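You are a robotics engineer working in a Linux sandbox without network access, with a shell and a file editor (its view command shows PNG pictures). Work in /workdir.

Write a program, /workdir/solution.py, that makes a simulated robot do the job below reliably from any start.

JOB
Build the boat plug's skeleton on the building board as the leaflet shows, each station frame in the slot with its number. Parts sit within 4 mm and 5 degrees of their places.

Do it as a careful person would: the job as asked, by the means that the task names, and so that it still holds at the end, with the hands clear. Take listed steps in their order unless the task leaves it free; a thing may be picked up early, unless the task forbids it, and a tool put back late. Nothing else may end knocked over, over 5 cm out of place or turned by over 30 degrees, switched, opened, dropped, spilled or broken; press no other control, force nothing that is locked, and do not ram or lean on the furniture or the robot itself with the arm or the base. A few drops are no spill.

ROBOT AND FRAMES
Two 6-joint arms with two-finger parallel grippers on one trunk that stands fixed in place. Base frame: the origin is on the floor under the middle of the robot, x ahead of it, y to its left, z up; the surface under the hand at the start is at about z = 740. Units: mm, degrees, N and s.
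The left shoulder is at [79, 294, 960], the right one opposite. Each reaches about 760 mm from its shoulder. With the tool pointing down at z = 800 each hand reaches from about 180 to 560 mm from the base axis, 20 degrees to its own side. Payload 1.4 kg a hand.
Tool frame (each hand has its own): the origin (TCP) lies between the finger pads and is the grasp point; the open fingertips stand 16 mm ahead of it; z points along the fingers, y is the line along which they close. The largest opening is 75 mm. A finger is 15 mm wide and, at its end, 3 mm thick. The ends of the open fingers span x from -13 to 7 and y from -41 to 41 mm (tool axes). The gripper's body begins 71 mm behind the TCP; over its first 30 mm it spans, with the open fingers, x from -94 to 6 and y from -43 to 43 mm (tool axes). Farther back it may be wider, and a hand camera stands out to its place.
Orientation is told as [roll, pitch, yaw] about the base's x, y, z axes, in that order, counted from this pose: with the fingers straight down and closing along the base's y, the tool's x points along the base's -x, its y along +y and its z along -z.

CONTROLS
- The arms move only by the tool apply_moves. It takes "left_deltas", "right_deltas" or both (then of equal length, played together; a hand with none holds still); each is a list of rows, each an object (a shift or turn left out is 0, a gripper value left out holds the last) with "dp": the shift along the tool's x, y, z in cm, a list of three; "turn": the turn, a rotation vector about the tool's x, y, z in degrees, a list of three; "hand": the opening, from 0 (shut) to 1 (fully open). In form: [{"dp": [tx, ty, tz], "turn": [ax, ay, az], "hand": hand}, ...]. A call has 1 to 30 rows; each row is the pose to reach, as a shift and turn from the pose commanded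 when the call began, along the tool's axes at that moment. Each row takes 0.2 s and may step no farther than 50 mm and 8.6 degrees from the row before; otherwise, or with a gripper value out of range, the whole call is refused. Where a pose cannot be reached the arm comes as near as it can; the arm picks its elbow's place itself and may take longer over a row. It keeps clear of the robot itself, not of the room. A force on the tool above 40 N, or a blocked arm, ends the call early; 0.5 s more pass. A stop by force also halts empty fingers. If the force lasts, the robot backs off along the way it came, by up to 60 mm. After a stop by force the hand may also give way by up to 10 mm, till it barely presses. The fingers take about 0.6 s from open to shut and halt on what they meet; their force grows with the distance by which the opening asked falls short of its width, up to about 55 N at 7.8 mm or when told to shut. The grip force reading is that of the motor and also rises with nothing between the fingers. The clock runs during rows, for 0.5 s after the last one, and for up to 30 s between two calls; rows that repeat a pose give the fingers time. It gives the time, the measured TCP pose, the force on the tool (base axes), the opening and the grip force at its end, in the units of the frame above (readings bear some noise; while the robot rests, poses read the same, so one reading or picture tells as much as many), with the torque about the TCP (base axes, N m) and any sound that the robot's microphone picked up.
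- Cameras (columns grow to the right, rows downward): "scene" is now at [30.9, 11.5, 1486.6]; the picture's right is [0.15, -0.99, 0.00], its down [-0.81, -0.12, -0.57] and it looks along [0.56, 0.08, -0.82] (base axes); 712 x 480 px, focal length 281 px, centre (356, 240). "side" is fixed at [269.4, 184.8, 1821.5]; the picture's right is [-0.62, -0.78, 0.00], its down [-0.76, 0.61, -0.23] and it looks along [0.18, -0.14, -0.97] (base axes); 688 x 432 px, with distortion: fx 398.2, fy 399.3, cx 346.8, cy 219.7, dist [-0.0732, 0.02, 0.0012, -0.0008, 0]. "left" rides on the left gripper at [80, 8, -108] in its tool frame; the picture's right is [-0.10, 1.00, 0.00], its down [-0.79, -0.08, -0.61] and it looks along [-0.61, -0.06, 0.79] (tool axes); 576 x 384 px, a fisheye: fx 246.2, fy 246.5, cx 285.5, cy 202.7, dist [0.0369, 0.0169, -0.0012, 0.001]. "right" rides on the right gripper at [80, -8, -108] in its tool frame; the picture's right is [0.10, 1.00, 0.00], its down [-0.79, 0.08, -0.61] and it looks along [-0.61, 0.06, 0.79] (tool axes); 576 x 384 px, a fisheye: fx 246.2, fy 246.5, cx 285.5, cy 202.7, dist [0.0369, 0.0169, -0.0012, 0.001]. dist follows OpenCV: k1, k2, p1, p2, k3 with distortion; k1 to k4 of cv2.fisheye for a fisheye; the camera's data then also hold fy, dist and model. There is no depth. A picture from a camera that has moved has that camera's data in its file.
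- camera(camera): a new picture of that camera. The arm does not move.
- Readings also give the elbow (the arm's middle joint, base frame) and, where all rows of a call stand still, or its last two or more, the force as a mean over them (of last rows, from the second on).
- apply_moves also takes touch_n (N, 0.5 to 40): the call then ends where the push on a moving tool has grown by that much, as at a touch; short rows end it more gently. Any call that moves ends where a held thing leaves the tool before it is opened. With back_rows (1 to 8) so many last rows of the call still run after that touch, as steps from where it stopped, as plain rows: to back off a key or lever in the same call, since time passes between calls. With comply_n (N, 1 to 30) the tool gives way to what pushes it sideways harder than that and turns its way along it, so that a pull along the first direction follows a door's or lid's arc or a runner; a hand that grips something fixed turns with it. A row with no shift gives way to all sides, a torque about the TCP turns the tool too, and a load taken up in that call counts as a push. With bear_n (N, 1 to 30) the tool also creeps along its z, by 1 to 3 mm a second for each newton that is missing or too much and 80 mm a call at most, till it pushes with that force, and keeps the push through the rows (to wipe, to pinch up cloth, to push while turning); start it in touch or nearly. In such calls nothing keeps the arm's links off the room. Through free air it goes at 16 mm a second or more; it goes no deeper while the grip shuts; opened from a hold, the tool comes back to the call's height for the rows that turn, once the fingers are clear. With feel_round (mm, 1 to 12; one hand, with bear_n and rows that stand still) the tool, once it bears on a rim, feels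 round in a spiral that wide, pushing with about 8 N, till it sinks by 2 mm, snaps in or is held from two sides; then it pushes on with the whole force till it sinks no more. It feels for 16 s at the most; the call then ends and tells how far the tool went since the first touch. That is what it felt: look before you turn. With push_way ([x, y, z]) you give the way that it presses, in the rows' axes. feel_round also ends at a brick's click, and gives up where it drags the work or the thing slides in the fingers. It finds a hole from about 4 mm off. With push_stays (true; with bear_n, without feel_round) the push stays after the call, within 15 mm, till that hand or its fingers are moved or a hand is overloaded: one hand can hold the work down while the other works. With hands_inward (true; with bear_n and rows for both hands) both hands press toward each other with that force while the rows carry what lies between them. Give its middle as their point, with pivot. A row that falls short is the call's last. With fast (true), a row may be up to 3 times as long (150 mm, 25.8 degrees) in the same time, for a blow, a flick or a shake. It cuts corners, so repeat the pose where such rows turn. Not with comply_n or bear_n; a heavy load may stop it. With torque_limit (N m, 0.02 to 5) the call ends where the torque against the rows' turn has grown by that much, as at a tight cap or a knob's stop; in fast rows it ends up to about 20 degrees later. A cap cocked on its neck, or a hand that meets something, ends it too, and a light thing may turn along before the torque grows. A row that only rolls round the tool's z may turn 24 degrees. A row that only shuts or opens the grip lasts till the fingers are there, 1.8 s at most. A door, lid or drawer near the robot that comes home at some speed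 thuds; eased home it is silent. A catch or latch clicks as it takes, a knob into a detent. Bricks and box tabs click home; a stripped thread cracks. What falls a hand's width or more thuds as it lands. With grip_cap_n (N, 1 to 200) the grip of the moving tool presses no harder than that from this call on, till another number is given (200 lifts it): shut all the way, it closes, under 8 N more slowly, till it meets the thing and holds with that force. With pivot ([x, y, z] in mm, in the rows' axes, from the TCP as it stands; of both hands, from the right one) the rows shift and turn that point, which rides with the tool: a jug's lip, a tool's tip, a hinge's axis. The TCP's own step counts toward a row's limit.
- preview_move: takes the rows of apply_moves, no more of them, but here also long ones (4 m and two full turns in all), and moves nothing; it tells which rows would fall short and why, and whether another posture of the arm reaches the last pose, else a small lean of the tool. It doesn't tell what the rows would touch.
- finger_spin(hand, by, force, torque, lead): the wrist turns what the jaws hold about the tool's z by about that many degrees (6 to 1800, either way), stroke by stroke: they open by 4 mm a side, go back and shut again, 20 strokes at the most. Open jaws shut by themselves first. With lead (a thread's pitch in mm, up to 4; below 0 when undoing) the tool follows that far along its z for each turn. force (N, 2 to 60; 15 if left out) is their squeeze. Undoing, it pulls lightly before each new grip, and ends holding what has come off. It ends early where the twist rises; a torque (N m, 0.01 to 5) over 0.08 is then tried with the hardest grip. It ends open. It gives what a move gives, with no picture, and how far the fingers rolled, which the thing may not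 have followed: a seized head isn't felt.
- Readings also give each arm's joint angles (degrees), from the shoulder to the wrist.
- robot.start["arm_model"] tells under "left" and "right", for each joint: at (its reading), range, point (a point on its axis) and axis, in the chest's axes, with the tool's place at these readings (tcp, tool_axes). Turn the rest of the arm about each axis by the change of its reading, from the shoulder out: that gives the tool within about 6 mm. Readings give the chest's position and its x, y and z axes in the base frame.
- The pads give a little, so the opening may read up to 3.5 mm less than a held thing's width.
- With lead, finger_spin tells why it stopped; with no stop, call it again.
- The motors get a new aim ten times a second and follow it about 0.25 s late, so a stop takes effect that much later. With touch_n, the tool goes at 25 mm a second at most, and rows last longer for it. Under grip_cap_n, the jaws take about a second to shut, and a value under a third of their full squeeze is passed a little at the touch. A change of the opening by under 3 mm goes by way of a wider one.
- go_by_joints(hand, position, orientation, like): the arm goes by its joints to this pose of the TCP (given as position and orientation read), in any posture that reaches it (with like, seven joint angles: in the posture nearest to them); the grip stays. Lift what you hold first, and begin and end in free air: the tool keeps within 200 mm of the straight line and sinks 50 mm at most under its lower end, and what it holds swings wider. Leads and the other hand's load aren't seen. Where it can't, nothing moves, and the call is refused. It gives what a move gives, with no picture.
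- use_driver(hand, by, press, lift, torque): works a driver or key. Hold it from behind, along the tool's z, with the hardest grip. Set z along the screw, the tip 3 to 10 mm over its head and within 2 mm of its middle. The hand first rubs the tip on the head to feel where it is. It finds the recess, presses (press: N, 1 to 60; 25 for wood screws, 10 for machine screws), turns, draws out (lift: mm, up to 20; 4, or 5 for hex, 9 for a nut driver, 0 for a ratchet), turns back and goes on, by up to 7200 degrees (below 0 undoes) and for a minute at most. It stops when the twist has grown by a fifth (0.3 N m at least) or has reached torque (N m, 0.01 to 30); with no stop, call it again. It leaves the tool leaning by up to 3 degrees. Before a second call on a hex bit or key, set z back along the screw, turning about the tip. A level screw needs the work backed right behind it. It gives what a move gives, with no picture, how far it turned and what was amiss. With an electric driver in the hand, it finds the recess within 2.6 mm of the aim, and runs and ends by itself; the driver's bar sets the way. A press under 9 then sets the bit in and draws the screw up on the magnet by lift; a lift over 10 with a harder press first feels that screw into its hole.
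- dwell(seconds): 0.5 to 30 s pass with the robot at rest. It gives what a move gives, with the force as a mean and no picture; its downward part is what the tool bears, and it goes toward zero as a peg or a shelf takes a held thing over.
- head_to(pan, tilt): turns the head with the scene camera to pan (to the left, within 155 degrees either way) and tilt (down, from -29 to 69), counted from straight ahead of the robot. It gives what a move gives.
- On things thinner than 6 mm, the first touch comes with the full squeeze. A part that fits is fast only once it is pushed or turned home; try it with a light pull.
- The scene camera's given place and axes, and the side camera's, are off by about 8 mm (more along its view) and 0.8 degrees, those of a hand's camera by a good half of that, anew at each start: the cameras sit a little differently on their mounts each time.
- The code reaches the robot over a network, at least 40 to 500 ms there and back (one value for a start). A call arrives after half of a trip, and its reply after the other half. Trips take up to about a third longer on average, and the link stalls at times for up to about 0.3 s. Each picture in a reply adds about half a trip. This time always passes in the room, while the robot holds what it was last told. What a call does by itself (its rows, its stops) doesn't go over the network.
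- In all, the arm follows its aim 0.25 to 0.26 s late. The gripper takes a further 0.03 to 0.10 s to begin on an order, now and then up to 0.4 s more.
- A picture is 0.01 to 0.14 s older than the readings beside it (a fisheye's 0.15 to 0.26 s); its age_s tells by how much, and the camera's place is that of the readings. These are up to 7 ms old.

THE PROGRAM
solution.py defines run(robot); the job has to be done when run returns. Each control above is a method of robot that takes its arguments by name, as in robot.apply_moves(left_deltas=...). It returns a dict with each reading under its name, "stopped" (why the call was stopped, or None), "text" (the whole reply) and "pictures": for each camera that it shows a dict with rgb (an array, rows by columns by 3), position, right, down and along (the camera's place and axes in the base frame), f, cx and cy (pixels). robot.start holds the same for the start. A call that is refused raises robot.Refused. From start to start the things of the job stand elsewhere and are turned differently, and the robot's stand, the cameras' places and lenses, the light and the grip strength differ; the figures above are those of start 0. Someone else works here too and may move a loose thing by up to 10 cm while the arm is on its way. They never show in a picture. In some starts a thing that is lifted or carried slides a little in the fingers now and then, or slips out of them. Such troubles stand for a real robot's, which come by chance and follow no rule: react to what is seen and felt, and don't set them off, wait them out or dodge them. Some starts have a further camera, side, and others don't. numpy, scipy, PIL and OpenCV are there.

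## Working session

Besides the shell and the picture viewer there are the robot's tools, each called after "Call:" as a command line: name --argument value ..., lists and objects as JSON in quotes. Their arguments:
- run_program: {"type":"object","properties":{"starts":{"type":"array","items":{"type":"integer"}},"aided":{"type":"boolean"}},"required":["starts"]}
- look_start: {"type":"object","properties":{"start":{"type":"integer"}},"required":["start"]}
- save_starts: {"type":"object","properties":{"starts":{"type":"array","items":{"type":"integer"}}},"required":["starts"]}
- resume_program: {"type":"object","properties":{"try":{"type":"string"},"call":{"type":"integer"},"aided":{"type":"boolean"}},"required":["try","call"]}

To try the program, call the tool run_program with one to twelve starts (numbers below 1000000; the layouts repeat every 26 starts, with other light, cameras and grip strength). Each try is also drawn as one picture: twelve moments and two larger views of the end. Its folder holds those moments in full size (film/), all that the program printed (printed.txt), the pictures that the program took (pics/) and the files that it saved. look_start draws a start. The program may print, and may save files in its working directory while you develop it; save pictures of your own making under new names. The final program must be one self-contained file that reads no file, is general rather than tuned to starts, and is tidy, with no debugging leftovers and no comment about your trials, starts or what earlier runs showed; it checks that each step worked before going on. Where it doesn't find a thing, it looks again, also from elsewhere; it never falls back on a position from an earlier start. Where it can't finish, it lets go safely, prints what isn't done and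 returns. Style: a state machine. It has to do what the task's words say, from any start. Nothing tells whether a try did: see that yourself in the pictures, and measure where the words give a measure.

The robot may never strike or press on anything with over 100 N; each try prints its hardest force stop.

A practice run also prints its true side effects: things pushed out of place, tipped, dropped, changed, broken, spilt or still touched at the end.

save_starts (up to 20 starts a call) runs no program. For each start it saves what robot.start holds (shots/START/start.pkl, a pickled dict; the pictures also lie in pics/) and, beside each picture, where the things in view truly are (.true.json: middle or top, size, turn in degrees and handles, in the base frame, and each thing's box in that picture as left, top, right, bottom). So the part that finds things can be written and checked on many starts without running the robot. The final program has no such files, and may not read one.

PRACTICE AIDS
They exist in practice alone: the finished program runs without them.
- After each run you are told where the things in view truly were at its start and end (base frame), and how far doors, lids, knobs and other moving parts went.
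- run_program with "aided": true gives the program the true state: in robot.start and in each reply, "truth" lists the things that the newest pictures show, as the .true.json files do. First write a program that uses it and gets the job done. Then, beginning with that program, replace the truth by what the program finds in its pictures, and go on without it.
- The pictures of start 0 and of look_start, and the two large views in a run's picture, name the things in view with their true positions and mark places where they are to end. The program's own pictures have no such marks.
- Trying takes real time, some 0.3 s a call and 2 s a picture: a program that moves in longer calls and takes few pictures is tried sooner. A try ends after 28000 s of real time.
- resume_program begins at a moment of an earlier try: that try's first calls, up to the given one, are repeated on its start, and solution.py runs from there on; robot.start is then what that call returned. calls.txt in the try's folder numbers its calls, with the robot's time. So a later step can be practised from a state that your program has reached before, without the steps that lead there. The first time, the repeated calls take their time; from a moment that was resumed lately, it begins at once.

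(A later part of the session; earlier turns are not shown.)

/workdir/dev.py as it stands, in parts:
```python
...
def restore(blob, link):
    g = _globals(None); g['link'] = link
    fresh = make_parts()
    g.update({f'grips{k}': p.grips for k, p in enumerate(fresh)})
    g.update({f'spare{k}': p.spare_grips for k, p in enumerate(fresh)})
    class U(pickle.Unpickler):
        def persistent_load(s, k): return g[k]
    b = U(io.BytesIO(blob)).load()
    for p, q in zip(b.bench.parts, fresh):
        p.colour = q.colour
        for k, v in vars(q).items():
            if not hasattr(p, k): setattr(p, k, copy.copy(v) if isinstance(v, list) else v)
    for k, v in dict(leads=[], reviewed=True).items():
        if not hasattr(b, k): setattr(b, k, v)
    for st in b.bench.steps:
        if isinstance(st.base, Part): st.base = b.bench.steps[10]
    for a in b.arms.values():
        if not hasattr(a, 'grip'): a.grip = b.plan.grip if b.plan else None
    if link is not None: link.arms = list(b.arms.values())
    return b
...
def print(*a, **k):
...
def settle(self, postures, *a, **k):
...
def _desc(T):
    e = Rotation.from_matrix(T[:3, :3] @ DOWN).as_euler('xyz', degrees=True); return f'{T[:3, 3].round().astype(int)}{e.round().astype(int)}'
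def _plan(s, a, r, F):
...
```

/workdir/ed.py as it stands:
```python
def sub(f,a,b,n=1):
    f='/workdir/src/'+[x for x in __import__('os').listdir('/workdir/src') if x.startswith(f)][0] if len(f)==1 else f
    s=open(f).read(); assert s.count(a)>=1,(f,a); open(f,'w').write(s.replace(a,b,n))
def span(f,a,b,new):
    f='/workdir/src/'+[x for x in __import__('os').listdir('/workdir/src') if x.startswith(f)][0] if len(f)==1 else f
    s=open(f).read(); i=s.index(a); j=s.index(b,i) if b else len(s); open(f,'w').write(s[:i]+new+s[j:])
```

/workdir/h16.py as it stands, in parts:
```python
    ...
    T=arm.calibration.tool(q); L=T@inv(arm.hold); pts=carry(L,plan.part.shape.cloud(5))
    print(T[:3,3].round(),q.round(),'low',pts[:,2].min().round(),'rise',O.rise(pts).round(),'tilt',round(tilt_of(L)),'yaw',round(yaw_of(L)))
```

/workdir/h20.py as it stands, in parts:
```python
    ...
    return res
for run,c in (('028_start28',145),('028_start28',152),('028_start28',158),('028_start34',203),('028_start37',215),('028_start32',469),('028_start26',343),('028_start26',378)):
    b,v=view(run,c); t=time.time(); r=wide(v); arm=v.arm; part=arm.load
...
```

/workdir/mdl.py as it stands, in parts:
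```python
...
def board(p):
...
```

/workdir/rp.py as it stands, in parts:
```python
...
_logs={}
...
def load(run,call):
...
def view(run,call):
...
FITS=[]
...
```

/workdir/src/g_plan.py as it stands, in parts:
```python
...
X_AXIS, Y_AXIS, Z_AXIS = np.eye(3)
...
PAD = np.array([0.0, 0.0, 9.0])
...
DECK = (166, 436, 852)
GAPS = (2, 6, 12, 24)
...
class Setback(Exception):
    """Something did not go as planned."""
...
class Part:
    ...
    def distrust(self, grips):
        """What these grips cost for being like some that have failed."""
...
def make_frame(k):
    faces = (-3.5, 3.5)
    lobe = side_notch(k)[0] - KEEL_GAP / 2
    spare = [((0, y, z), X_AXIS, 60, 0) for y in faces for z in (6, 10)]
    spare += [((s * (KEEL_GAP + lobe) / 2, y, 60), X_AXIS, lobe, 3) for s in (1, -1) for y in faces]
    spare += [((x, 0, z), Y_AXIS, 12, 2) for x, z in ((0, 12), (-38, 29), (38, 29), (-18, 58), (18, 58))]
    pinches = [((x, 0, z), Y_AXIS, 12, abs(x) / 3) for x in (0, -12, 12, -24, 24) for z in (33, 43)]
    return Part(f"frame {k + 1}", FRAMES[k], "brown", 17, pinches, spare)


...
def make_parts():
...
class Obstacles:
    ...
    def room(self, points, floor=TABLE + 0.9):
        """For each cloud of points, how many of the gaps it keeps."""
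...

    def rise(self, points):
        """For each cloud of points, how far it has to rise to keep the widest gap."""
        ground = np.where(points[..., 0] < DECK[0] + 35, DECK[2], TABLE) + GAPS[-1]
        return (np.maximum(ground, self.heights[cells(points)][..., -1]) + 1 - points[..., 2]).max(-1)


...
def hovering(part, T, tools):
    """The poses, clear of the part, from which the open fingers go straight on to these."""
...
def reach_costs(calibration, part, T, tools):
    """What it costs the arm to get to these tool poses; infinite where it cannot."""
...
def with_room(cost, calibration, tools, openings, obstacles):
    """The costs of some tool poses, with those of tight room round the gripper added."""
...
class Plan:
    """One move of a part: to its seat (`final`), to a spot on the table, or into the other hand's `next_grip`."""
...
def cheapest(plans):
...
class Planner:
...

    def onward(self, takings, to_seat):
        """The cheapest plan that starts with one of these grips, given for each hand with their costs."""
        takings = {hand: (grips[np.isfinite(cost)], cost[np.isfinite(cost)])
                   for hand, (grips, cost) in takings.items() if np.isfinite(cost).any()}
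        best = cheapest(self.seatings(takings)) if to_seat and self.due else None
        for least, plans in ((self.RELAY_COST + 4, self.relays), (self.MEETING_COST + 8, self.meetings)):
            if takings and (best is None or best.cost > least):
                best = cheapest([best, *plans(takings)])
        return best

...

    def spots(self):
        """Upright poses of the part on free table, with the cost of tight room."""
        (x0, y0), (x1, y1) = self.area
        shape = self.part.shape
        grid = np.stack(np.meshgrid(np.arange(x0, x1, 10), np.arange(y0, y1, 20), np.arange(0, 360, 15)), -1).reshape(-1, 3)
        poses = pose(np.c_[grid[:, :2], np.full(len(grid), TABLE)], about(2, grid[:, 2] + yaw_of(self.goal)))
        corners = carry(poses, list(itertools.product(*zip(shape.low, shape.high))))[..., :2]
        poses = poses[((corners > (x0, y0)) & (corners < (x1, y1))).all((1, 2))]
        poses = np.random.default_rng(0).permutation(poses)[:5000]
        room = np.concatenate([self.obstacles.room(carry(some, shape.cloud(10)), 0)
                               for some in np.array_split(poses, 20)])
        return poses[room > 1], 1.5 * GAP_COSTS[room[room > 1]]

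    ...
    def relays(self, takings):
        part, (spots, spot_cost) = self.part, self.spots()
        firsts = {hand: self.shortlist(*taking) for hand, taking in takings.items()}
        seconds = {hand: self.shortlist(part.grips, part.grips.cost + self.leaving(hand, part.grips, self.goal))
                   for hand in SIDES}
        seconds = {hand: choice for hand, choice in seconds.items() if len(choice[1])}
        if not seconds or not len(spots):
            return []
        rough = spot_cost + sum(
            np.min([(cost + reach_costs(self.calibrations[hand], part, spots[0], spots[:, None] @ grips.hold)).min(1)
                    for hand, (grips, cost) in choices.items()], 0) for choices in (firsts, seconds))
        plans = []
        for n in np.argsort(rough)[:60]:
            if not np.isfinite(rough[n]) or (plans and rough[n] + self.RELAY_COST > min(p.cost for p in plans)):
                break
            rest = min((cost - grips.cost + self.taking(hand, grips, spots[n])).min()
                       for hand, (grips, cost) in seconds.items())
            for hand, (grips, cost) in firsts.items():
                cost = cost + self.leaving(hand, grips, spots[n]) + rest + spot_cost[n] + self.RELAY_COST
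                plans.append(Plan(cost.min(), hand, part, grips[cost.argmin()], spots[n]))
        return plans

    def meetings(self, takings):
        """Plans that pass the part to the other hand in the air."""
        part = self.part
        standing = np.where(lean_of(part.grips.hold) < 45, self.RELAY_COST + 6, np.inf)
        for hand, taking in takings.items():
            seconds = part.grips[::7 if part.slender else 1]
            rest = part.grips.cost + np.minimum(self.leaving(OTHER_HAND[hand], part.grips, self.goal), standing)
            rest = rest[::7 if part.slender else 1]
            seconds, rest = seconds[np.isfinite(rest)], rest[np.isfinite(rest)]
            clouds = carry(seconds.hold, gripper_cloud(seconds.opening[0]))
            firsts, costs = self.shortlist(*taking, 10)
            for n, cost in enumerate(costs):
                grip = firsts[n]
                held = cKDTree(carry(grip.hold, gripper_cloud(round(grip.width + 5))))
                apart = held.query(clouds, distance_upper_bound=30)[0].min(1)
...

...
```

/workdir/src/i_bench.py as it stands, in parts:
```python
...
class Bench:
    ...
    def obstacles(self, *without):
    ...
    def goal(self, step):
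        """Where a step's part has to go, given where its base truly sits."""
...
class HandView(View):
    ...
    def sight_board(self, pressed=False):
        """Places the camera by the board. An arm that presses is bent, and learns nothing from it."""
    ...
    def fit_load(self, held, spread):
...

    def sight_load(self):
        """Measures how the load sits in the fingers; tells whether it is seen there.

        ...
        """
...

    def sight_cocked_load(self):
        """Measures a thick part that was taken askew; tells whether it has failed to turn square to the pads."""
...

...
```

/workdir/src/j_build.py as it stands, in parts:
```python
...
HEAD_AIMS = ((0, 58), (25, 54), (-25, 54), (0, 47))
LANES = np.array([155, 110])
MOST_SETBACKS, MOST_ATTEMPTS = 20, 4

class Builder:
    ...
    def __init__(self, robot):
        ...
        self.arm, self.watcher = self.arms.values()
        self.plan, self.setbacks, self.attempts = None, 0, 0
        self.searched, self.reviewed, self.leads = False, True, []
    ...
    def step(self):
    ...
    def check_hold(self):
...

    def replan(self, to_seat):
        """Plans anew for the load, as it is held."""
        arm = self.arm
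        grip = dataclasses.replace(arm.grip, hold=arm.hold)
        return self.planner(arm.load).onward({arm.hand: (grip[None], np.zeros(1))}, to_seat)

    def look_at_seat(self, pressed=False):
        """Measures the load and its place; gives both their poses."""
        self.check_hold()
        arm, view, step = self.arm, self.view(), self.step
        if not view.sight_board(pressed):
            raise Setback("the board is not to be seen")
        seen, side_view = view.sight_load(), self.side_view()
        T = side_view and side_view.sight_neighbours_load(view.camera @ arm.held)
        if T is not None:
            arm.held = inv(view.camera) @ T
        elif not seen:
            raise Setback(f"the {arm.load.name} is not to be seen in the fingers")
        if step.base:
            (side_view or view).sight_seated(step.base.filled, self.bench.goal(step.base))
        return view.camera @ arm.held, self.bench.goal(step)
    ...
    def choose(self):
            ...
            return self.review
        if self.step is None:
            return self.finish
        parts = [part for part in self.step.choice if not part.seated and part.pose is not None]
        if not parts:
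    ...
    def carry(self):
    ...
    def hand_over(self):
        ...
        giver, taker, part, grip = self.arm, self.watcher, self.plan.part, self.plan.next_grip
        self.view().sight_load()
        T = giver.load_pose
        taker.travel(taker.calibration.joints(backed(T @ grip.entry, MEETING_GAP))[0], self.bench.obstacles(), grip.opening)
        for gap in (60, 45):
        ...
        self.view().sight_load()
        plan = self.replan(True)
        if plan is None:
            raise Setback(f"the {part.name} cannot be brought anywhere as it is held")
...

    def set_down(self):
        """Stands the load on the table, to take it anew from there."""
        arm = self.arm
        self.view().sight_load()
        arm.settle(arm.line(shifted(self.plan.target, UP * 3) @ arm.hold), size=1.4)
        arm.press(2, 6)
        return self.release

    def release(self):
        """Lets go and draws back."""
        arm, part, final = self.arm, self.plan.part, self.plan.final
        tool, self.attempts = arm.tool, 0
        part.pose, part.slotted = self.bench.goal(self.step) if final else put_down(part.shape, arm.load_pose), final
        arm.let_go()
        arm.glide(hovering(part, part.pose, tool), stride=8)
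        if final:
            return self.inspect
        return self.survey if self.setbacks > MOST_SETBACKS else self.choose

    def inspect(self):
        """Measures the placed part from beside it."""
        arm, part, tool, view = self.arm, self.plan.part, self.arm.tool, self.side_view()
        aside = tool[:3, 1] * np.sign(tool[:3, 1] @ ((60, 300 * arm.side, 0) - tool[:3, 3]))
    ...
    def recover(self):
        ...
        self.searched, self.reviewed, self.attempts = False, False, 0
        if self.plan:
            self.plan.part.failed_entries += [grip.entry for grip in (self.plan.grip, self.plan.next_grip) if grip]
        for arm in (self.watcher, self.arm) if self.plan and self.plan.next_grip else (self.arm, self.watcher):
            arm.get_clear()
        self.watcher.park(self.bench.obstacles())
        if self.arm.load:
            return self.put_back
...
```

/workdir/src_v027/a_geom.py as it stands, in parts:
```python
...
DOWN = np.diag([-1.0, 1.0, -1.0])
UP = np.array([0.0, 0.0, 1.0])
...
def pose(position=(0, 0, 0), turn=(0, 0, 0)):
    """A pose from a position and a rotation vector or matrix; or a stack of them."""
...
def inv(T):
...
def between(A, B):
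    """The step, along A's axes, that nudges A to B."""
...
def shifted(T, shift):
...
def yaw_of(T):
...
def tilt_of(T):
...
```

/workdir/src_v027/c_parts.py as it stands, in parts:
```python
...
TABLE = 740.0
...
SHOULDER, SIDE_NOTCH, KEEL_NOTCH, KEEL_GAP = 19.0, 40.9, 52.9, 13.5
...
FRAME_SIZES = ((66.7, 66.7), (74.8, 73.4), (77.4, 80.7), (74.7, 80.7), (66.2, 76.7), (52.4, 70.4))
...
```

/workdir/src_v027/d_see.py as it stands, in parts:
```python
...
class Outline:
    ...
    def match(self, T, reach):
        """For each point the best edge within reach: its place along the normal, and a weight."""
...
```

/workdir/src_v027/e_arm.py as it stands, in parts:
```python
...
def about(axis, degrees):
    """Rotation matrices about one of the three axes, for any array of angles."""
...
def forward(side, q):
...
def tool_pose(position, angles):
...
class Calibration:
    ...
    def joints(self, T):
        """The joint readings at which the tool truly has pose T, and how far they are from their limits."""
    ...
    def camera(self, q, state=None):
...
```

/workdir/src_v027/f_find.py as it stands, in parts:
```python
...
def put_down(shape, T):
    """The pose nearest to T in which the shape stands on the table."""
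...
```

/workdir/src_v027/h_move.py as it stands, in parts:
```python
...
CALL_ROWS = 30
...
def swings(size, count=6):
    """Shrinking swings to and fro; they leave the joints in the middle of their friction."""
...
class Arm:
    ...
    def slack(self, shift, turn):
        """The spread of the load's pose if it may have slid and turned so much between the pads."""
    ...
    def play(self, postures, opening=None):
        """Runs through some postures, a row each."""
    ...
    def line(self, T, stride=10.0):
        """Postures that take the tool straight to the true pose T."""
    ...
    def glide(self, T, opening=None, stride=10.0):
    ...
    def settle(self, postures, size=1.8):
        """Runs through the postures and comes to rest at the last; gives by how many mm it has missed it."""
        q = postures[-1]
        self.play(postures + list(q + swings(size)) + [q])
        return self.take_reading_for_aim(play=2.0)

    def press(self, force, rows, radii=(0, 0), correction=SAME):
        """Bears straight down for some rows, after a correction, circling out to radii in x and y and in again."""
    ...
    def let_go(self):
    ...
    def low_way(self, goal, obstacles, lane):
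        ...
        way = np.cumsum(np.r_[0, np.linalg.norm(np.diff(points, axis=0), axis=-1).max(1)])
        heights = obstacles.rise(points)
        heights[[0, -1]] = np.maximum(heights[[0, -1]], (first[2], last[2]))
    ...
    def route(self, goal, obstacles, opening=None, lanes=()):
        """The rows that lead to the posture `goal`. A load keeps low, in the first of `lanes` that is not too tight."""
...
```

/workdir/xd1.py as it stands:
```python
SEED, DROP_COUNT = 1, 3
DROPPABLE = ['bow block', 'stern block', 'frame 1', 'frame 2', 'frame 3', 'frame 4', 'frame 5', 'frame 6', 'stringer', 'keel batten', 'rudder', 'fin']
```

```bash
cd /workdir && python3 - <<'E'
exec(open('ed.py').read())
span('i','    def sight_load(self):','    def sight_cocked_load','''    def fit_slid_load(self):
        """The best fit of the load, however far it has slid or swung between the pads."""
        arm, fits = self.arm, []
        pad = arm.hold @ pose(PAD)
        for x, z, turn in itertools.product((-24, 0, 24), (0, 20, 42), (-35, 0, 35)):
            held = arm.held @ pad @ pose((x, 0, z), (0, turn, 0)) @ inv(pad)
            for size in (6, 6, 2):
                fit = self.fit_load(held, arm.slack(size, size))
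                held = fit.pose
            fits.append(fit)
        return max(fits, key=lambda f: f.score * min(1, f.count / 80))

    def sight_load(self):
        """Measures how the load sits in the fingers; tells whether it is seen there.

        A flat part is seen edge-on, which tells little of its place between the pads: there the
        picture overrules what is known only if it plainly shows that the part has slid.
        """
        arm = self.arm
        fit = self.fit_load(arm.held, arm.slack(0.15, 0.1) if arm.load.flat else arm.slack(2, 1.5))
        if fit.score < 0.5:
            slid = self.fit_slid_load()
            fit = slid if slid.score > max(0.55, fit.score + 0.3) else fit
        if fit.score > 0.35:
            arm.held = fit.pose
        return fit.score > 0.35

''')
E
cat > h21.py <<'E'
exec(open('rp.py').read())
import re
cases=[]
for d in sorted(glob.glob('runs/02[4678]*')+glob.glob('runs/019*')):
    try: L=open(d+'/dev.txt').read().splitlines()
    except: continue
    n=0
    for l,nx in zip(L,L[1:]):
        m=re.match(r'\s+p(\d+) load ([\d.]+)/',l)
        if m and float(m[2])<0.5 and 'TRUTH' in nx and n<9: cases.append((d[5:],int(m[1]))); n+=1
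print(len(cases))
for run,c in cases[int(sys.argv[1])::2]:
    try: b,v=view(run,c)
    except Exception as e: print(run,c,'ERR',e); continue
    arm=v.arm; part=arm.load
    if part is None: continue
    v.sight_board(True)
    tr=b.link.e['truth']; W=b.bench.board; X=np.array([440+50*round((W[0,3]-440)/50),50*round(W[1,3]/50),740.])
    def err(T):
        cc=carry(inv(W)@v.camera@T,part.shape.middle)+X; q=min(tr,key=lambda q:np.linalg.norm(q['centre']-cc)); return np.r_[cc-q['centre'],tilt_of(v.camera@T)-q['tilt']].round().astype(int)
    f=v.fit_load(arm.held, arm.slack(0.15, 0.1) if arm.load.flat else arm.slack(2, 1.5)); t=time.time(); s=v.fit_slid_load()
    print(run,c,part.name,f'{f.score:.2f}',err(f.pose),f'{s.score:.2f}/{s.count}',err(s.pose),'ACC' if s.score>max(.55,f.score+.3) else '',round(time.time()-t),flush=True)
    if len(_logs)>2: _logs.clear()
    FITS.clear()
E
(timeout 560 python3 h21.py 0 > v/o0.txt 2>&1 & timeout 560 python3 h21.py 1 > v/o1.txt 2>&1; wait); head -1 v/o0.txt; cat v/o0.txt v/o1.txt | wc -l; cat v/o0.txt v/o1.txt | sort | awk '/ACC/ || /ERR/' | sed 's/  */ /g'
```

```text
126
92
019_start0 92 frame 1 0.35 [-2 5 3 -2] 0.74/175 [-1 0 4 -2] ACC 5
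019_start1 235 frame 5 0.22 [ 0 1 28 -1] 0.75/126 [25 1 -4 29] ACC 7
019_start1 238 frame 5 0.42 [-3 1 15 -4] 0.77/155 [0 0 2 0] ACC 9
019_start1 433 rudder 0.42 [-1 0 -2 0] 0.78/65 [-1 2 4 2] ACC 3
019_start10 280 frame 6 0.39 [ 0 -1 0 0] 0.74/185 [1 1 5 3] ACC 6
019_start10 285 frame 6 0.44 [-1 0 -5 -1] 0.75/178 [ 1 0 -1 1] ACC 12
019_start13 164 frame 3 0.35 [-5 0 1 -1] 0.72/281 [0 0 1 1] ACC 25
019_start13 425 fin 0.37 [1 0 0 1] 0.82/90 [ 0 0 -4 15] ACC 6
019_start14 188 frame 4 0.23 [-11 0 -3 1] 0.78/145 [ 1 0 -2 4] ACC 8
019_start17 142 frame 2 0.30 [ 10 -1 -19 -8] 0.72/285 [-1 0 2 0] ACC 9
019_start5 381 fin 0.45 [ 0 0 -1 0] 0.76/92 [ 1 -7 -8 9] ACC 5
019_start9 282 stringer 0.47 [-3 -8 3 2] 0.87/145 [-2 2 2 1] ACC 7
019_start9 361 rudder 0.24 [ 0 0 19 -1] 0.76/76 [ 0 -1 1 0] ACC 3
024_start20 186 frame 1 0.46 [-2 0 -1 1] 0.77/146 [-1 -1 1 4] ACC 6
024_start20 601 rudder 0.49 [ 0 -1 -1 -1] 0.80/79 [ 1 0 2 -1] ACC 2
024_start21 842 fin 0.35 [ 0 7 -9 87] 0.88/95 [1 0 0 2] ACC 6
024_start24 215 frame 3 0.45 [-3 0 -2 0] 0.76/307 [-2 0 1 1] ACC 18
027_start1 406 frame 6 0.48 [ 0 0 -2 1] 0.82/118 [ 1 4 -6 5] ACC 7
027_start1 435 stringer 0.49 [ 0 -1 3 1] 0.81/148 [ 0 -1 4 1] ACC 11
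027_start1 511 stringer 0.30 [-2 8 -1 -1] 0.78/94 [-1 14 0 -1] ACC 20
027_start20 297 frame 6 0.48 [-2 0 3 -1] 0.80/146 [-5 0 -3 2] ACC 11
028_start26 123 stern block 0.16 [ -1 -11 21 0] 0.93/144 [-1 -1 -1 0] ACC 4
028_start26 333 frame 6 0.29 [ 0 3 -2 0] 0.74/126 [ 0 -1 6 3] ACC 8
028_start26 520 fin 0.09 [-11 27 26 0] 0.84/67 [-3 0 3 0] ACC 5
028_start27 414 stringer 0.44 [1 0 1 0] 0.79/114 [1 0 2 0] ACC 13
028_start27 571 rudder 0.46 [ 0 -1 -3 0] 0.79/69 [ 3 1 -1 1] ACC 3
028_start28 145 frame 1 0.32 [ 22 2 35 -40] 0.80/151 [0 0 0 0] ACC 10
028_start28 152 frame 1 0.12 [ 27 0 13 -40] 0.86/246 [ 0 -1 0 -2] ACC 8
028_start28 155 frame 1 0.29 [ 23 -1 -12 -31] 0.85/157 [-4 -1 -1 -2] ACC 14
028_start28 158 frame 1 0.34 [ 24 -1 -5 -32] 0.80/246 [-6 -1 -3 -2] ACC 16
028_start28 161 frame 1 0.41 [ 11 0 -9 -18] 0.81/247 [-5 0 -4 -1] ACC 20
028_start28 214 frame 2 0.26 [ 1 1 12 0] 0.70/170 [0 0 0 0] ACC 11
028_start30 219 frame 2 0.44 [-2 0 -2 0] 0.77/179 [ 0 -1 -3 3] ACC 13
028_start30 401 frame 6 0.39 [-2 -2 -2 0] 0.73/138 [-1 0 0 5] ACC 11
028_start30 434 stringer 0.49 [ 1 0 -3 1] 0.81/137 [-1 -1 1 0] ACC 11
028_start32 469 keel batten 0.40 [-10 9 21 -1] 0.93/203 [ 2 -1 1 -1] ACC 22
```

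```bash
cd /workdir && python3 - <<'E'
exec(open('ed.py').read())
# planning
sub('g',"""    spare += [((s * (KEEL_GAP + lobe) / 2, y, 60), X_AXIS, lobe, 3) for s in (1, -1) for y in faces]
""","""    spare += [((s * (KEEL_GAP + lobe) / 2, y, FRAME_SIZES[k][1] / 2 + 28), X_AXIS, lobe, 3) for s in (1, -1) for y in faces]
""")
sub('g','''    def rise(self, points):
        """For each cloud of points, how far it has to rise to keep the widest gap."""
        ground = np.where(points[..., 0] < DECK[0] + 35, DECK[2], TABLE) + GAPS[-1]
''','''    def rise(self, points, deck_edge):
        """For each cloud of points, how far it has to rise to keep the widest gap."""
        ground = np.where(points[..., 0] < deck_edge, DECK[2], TABLE) + GAPS[-1]
''')
sub('h',"obstacles.rise(points)","obstacles.rise(points, DECK[0] + 12 + (self.tool - forward(self.side, self.posture))[0, 3])")
sub('g','''    def onward(self, takings, to_seat):
''','''    def onward(self, takings, to_seat, passing=True):
''')
sub('g','''        for least, plans in ((self.RELAY_COST + 4, self.relays), (self.MEETING_COST + 8, self.meetings)):
''','''        for least, plans in [(self.RELAY_COST + 4, self.relays)] + [(self.MEETING_COST + 8, self.meetings)] * passing:
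''')
sub('g','''    def spots(self):
        """Upright poses of the part on free table, with the cost of tight room."""
''','''    def spots(self, attitude):
        """Poses of the part on free table, turned about the vertical from an attitude, with the cost of tight room."""
''')
sub('g',"about(2, grid[:, 2] + yaw_of(self.goal)))\n","about(2, grid[:, 2])) @ attitude\n")
sub('g',"part, (spots, spot_cost) = self.part, self.spots()","part, (spots, spot_cost) = self.part, self.spots(pose(turn=UP * yaw_of(self.goal)))")
sub('g','''    def meetings(self, takings):''','''    def laying(self, hand, grip):
        """A plan to lay a load down on free table as flat as its grip allows; or None."""
        shape, calibration, leans = self.part.shape, self.calibrations[hand], np.arange(-45, 46, 3)
        attitudes = pose(np.zeros((len(leans), 3)), about(1, leans) @ DOWN) @ inv(grip.hold)
        middles, lows = carry(attitudes, [shape.middle])[:, 0], carry(attitudes, shape.vertices)[..., 2].min(1)
        n = np.argmin(middles[:, 2] - lows)
        spots, cost = self.spots(shifted(attitudes[n], -np.r_[middles[n, :2], lows[n]]))
        if not len(spots):
            return None
        cost += np.maximum(self.area[0, 0] + 80 - spots[:, 0, 3], 0) / 10
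        cost += reach_costs(calibration, self.part, spots[0], spots @ grip.hold)
        cost = with_room(cost, calibration, spots @ grip.hold, np.full(len(cost), grip.opening), self.obstacles)
        return cheapest([Plan(cost.min(), hand, self.part, grip, spots[cost.argmin()])])

    def meetings(self, takings):''')
sub('g',"""            rest = rest[::7 if part.slender else 1]
""","""            rest = rest[::7 if part.slender else 1] + part.distrust(seconds)
""")
# moving
sub('h','''        q = postures[-1]
        self.play(postures + list(q + swings(size)) + [q])
''','''        *early, before, q = self.aim, *postures
        braking = [q + share * (before - q) for share in (0.5, 0.2, 0)]
        self.play(postures[:-1] + braking + list(q + swings(size)) + [q])
''')
sub('h',"*early, before, q =","*_, before, q =")
# states
sub('j','''    def replan(self, to_seat):
        """Plans anew for the load, as it is held."""
        arm = self.arm
        grip = dataclasses.replace(arm.grip, hold=arm.hold)
        return self.planner(arm.load).onward({arm.hand: (grip[None], np.zeros(1))}, to_seat)
''','''    def check_slide(self):
        slide = between(self.plan.grip.hold, self.arm.hold)
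        if max(np.linalg.norm(slide[:3]), np.linalg.norm(slide[3:])) > 15:
            raise Setback(f"the {self.plan.part.name} has slid in the fingers")

    def look_at_load(self):
        """Measures the load; tells whether it is seen."""
        self.check_hold()
        seen = self.view().sight_load()
        self.check_slide()
        return seen

    def replan(self, to_seat):
        """Plans anew for the load, as it is seen to be held."""
        self.check_hold()
        self.view().sight_load()
        arm, planner = self.arm, self.planner(self.arm.load)
        grip = dataclasses.replace(arm.grip, hold=arm.hold)
        return planner.onward({arm.hand: (grip[None], np.zeros(1))}, to_seat, False) or planner.laying(arm.hand, grip)
''')
sub('j','''        if step.base:
            (side_view or view)''','''        self.check_slide()
        if step.base:
            (side_view or view)''')
sub('j','''        view.sight_load()
        return self.carry
''','''        view.sight_load()
        self.check_slide()
        return self.carry
''')
sub('j','''        self.view().sight_load()
        T = giver.load_pose
''','''        self.look_at_load()
        T = giver.load_pose
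''')
sub('j','''        self.check_hold()
        self.view().sight_load()
        plan = self.replan(True)
''','''        plan = self.replan(True)
''')
span('j','    def set_down(self):','    def inspect(self):','''    def set_down(self):
        """Lowers the load on to the table, to take it anew from there."""
        arm, seen = self.arm, self.look_at_load()
        if seen:
            arm.settle(arm.line(shifted(self.plan.target, UP * 3) @ arm.hold), size=1.4)
        arm.press(2, 6 if seen else CALL_ROWS)
        arm.load.fallen = not seen or tilt_of(self.plan.target) > 1
        return self.release

    def release(self):
        """Lets go and draws back."""
        arm, part, final = self.arm, self.plan.part, self.plan.final
        tool, T, self.attempts = arm.tool, arm.load_pose, 0
        part.pose = self.bench.goal(self.step) if final else T if part.fallen else put_down(part.shape, T)
        part.slotted = final
        arm.let_go()
        arm.glide(hovering(part, part.pose, tool), stride=8)
        if part.fallen:
            raise Setback(f"the {part.name} could not be stood upright")
        return self.inspect if final else self.survey if self.setbacks > MOST_SETBACKS else self.choose

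''')
sub('j','''        if self.plan:
            self.plan.part.failed_entries += [grip.entry for grip in (self.plan.grip, self.plan.next_grip) if grip]
''','''        if self.plan:
            part = self.plan.part
            part.failed_entries += [grip.entry for grip in (self.plan.grip, self.plan.next_grip) if grip]
            if part.fallen and part.pose is not None and part not in self.leads:
                self.leads.append(part)
''')
sub('j',"MOST_SETBACKS, MOST_ATTEMPTS = 20, 4","MOST_SETBACKS, MOST_MOVES, MOST_ATTEMPTS = 20, 90, 4")
sub('j',"self.plan, self.setbacks, self.attempts = None, 0, 0","self.plan, self.setbacks, self.moves, self.attempts = None, 0, 0, 0")
sub('j',"""        if self.step is None:
            return self.finish
""","""        if self.step is None or self.moves > MOST_MOVES:
            return self.finish
        self.moves += 1
""")
sub('dev.py',"dict(leads=[], reviewed=True)","dict(leads=[], reviewed=True, moves=0)")
sub('h16.py',"O.rise(pts)","O.rise(pts,180)")
E
cat > h22.py <<'E'
exec(open('rp.py').read())
def _desc(T):
    e = Rotation.from_matrix(T[:3, :3] @ DOWN).as_euler('xyz', degrees=True); return f'{T[:3, 3].round().astype(int)}{e.round().astype(int)}'
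for k,p in enumerate(make_parts()[2:8]):
    g=p.spare_grips; l=(g.width>13)&(g.width<59); print(p.name,l.sum(),g.cost[l].min() if l.any() else None)
for run,c in (('028_start28',145),('028_start28',158),('028_start34',203),('028_start37',215),('028_start32',469),('028_start26',378),('028_start26',123)):
    b=load(run,c); arm=b.arm; t=time.time(); p=b.replan(False)
    g=dataclasses.replace(arm.grip,hold=arm.hold); q=b.planner(arm.load).laying(arm.hand,g)
    print(run,c,arm.load.name,between(b.plan.grip.hold,arm.hold).round(),*[x and (round(float(x.cost),1),round(tilt_of(x.target)),_desc(x.target@x.grip.hold)) for x in (p,q)],round(time.time()-t))
    posture=arm.calibration.joints(shifted(p.target, UP * 30) @ arm.hold)[0]; arm.route(posture,b.bench.obstacles(),None,b.bench.board[0,3]-LANES)
E
python3 h22.py
```

```text
frame 1 37 8.799999999999997
frame 2 156 6.8307692307692385
frame 3 176 6.830769230769231
frame 4 176 6.8307692307692385
frame 5 160 6.830769230769228
frame 6 136 6.949999999999996
028_start28 145 frame 1 [ -3.  -0. -21.  -1. -40.   0.] (4.7, 35, '[308 256 842][  0 -45  75]') (4.7, 35, '[308 256 842][  0 -45  75]') 5
028_start28 158 frame 1 [  -2.   -0.  -11.   -0. -115.    1.] None None 8Traceback (most recent call last):
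  File "/workdir/h22.py", line 10, in <module>
    posture=arm.calibration.joints(shifted(p.target, UP * 30) @ arm.hold)[0]; arm.route(posture,b.bench.obstacles(),None,b.bench.board[0,3]-LANES)
                                           ^^^^^^^^
AttributeError: 'NoneType' object has no attribute 'target'
```

```bash
cd /workdir && python3 - <<'E'
exec(open('ed.py').read())
span('g','    def laying(self','    def meetings(self','''    def layings(self, hand, grip):
        """Plans that lay a load down on free table as it is held; the flatter it lies, the cheaper."""
        shape, calibration = self.part.shape, self.calibrations[hand]
        for lean in range(-50, 51, 10):
            attitude = tool_pose(np.zeros(3), (0, lean, 0)) @ inv(grip.hold)
            middle, low = carry(attitude, shape.middle), carry(attitude, shape.vertices)[:, 2].min()
            spots, cost = (field[:500] for field in self.spots(shifted(attitude, -np.r_[middle[:2], low])))
            if len(spots):
                cost = cost + middle[2] - low + np.maximum(self.area[0, 0] + 80 - spots[:, 0, 3], 0) / 10
                cost += reach_costs(calibration, self.part, spots[0], spots @ grip.hold)
                cost = with_room(cost, calibration, spots @ grip.hold, np.full(len(cost), grip.opening), self.obstacles)
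                yield Plan(cost.min(), hand, self.part, grip, spots[cost.argmin()])

''')
sub('j','''        return planner.onward({arm.hand: (grip[None], np.zeros(1))}, to_seat, False) or planner.laying(arm.hand, grip)
''','''        passing = not self.plan.next_grip and self.setbacks <= MOST_SETBACKS
        return (planner.onward({arm.hand: (grip[None], np.zeros(1))}, to_seat, passing)
                or cheapest(planner.layings(arm.hand, grip)))
''')
sub('h22.py',"q=b.planner(arm.load).laying(arm.hand,g)","q=cheapest(b.planner(arm.load).layings(arm.hand,g))")
sub('h22.py',"round(tilt_of(x.target)),","round(tilt_of(x.target)),'P'*bool(x.next_grip),")
sub('h22.py',"    posture=","    if p: posture=")
E
python3 h22.py | tail -7
```

```text
028_start28 145 frame 1 [ -3.  -0. -21.  -1. -40.   0.] (60.4, 34, 'P', '[395  19 976][-26 -48  95]') (52.3, 30, '', '[307 252 836][  0 -50  75]') 5
028_start28 158 frame 1 [  -2.   -0.  -11.   -0. -115.    1.] (59.1, 91, 'P', '[335  86 950][ 34 -60  55]') (37.9, 165, '', '[ 322 -256  761][  0  10 120]') 8
028_start34 203 frame 5 [ 0. -0.  0. -0. -0. -0.] (17.4, 0, '', '[ 267 -356  791][  0 -10 -90]') (38.7, 0, '', '[ 316 -261  791][  0 -10  60]') 5
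028_start37 215 frame 3 [ 12.   0. -46.   0.  24.   0.] (18.7, 0, '', '[ 276 -361  830][  0   4 -89]') (42.2, 4, '', '[ 305 -439  830][ 0  0 15]') 10
028_start32 469 keel batten [-3.  0. -4.  0. 35. -1.] (21.0, 90, '', '[341 250 772][   0   40 -105]') (21.0, 90, '', '[341 250 772][   0   40 -105]') 10
028_start26 378 stringer [ 0.  0. -1.  0. -0.  0.] (38.5, 0, '', '[ 374 -159  759][  0 -40  75]') (10.7, 0, '', '[ 376 -159  760][  0 -40  75]') 1
028_start26 123 stern block [-14.  -0. -24.  -0.  -0.  -1.] (17.4, 0, '', '[377 285 818][ -1 -11 -44]') (34.5, 1, '', '[409 346 818][  0 -10 -30]') 5
```

```bash
cd /workdir && python3 - <<'E'
exec(open('ed.py').read())
sub('j','''        self.view().sight_load()
        arm, planner = self.arm, self.planner(self.arm.load)
''','''        arm, view, planner = self.arm, self.view(), self.planner(self.arm.load)
        if not view.sight_load() and not to_seat:
            arm.held = inv(view.camera) @ shifted(arm.load_pose, -SAG * UP)
''')
sub('j','''"""Plans anew for the load, as it is seen to be held."""''','''"""Plans anew for the load, as it is seen to be held. One that is not seen may hang lower than thought."""''')
sub('j',"LANES = np.array([155, 110])","LANES, SAG = np.array([155, 110]), 30")
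E
python3 h22.py | tail -5 | head -1; python3 - <<'E'
exec(open('/workdir/rp.py').read())
b=load('028_start26',378); arm=b.arm
class L:
    readings=b.link.readings
    def call(s,c,**k): print(c,len(k.get('right_deltas',[])),[np.round(r['dp'],2).tolist() for r in k['right_deltas'][:8]])
arm.link=L(); arm.settle(arm.line(shifted(arm.tool,UP*-25))); arm.settle(arm.line(shifted(arm.tool,UP*-2)))
E
python3 build.py dev xd.py xd1.py
```

```text
028_start34 203 frame 5 [ -3.  -1. -30.   0.   0.  -0.] (17.4, 0, '', '[ 266 -354  821][  0 -10 -90]') (38.7, 0, '', '[ 316 -263  821][  0 -10  60]') 5
apply_moves 18 [[0.61, 0.03, 0.74], [1.21, 0.05, 1.48], [1.5, 0.06, 1.85], [1.68, 0.06, 2.07], [1.81, 0.07, 2.22], [2.06, 0.08, 2.29], [2.06, 0.08, 2.29], [1.58, 0.07, 2.15]]
apply_moves 16 [[0.07, 0.0, 0.07], [0.11, 0.01, 0.11], [0.13, 0.01, 0.14], [0.37, 0.02, 0.2], [0.37, 0.02, 0.2], [-0.08, 0.0, 0.09], [-0.08, 0.0, 0.09], [0.31, 0.02, 0.19]]
2626 lines
```

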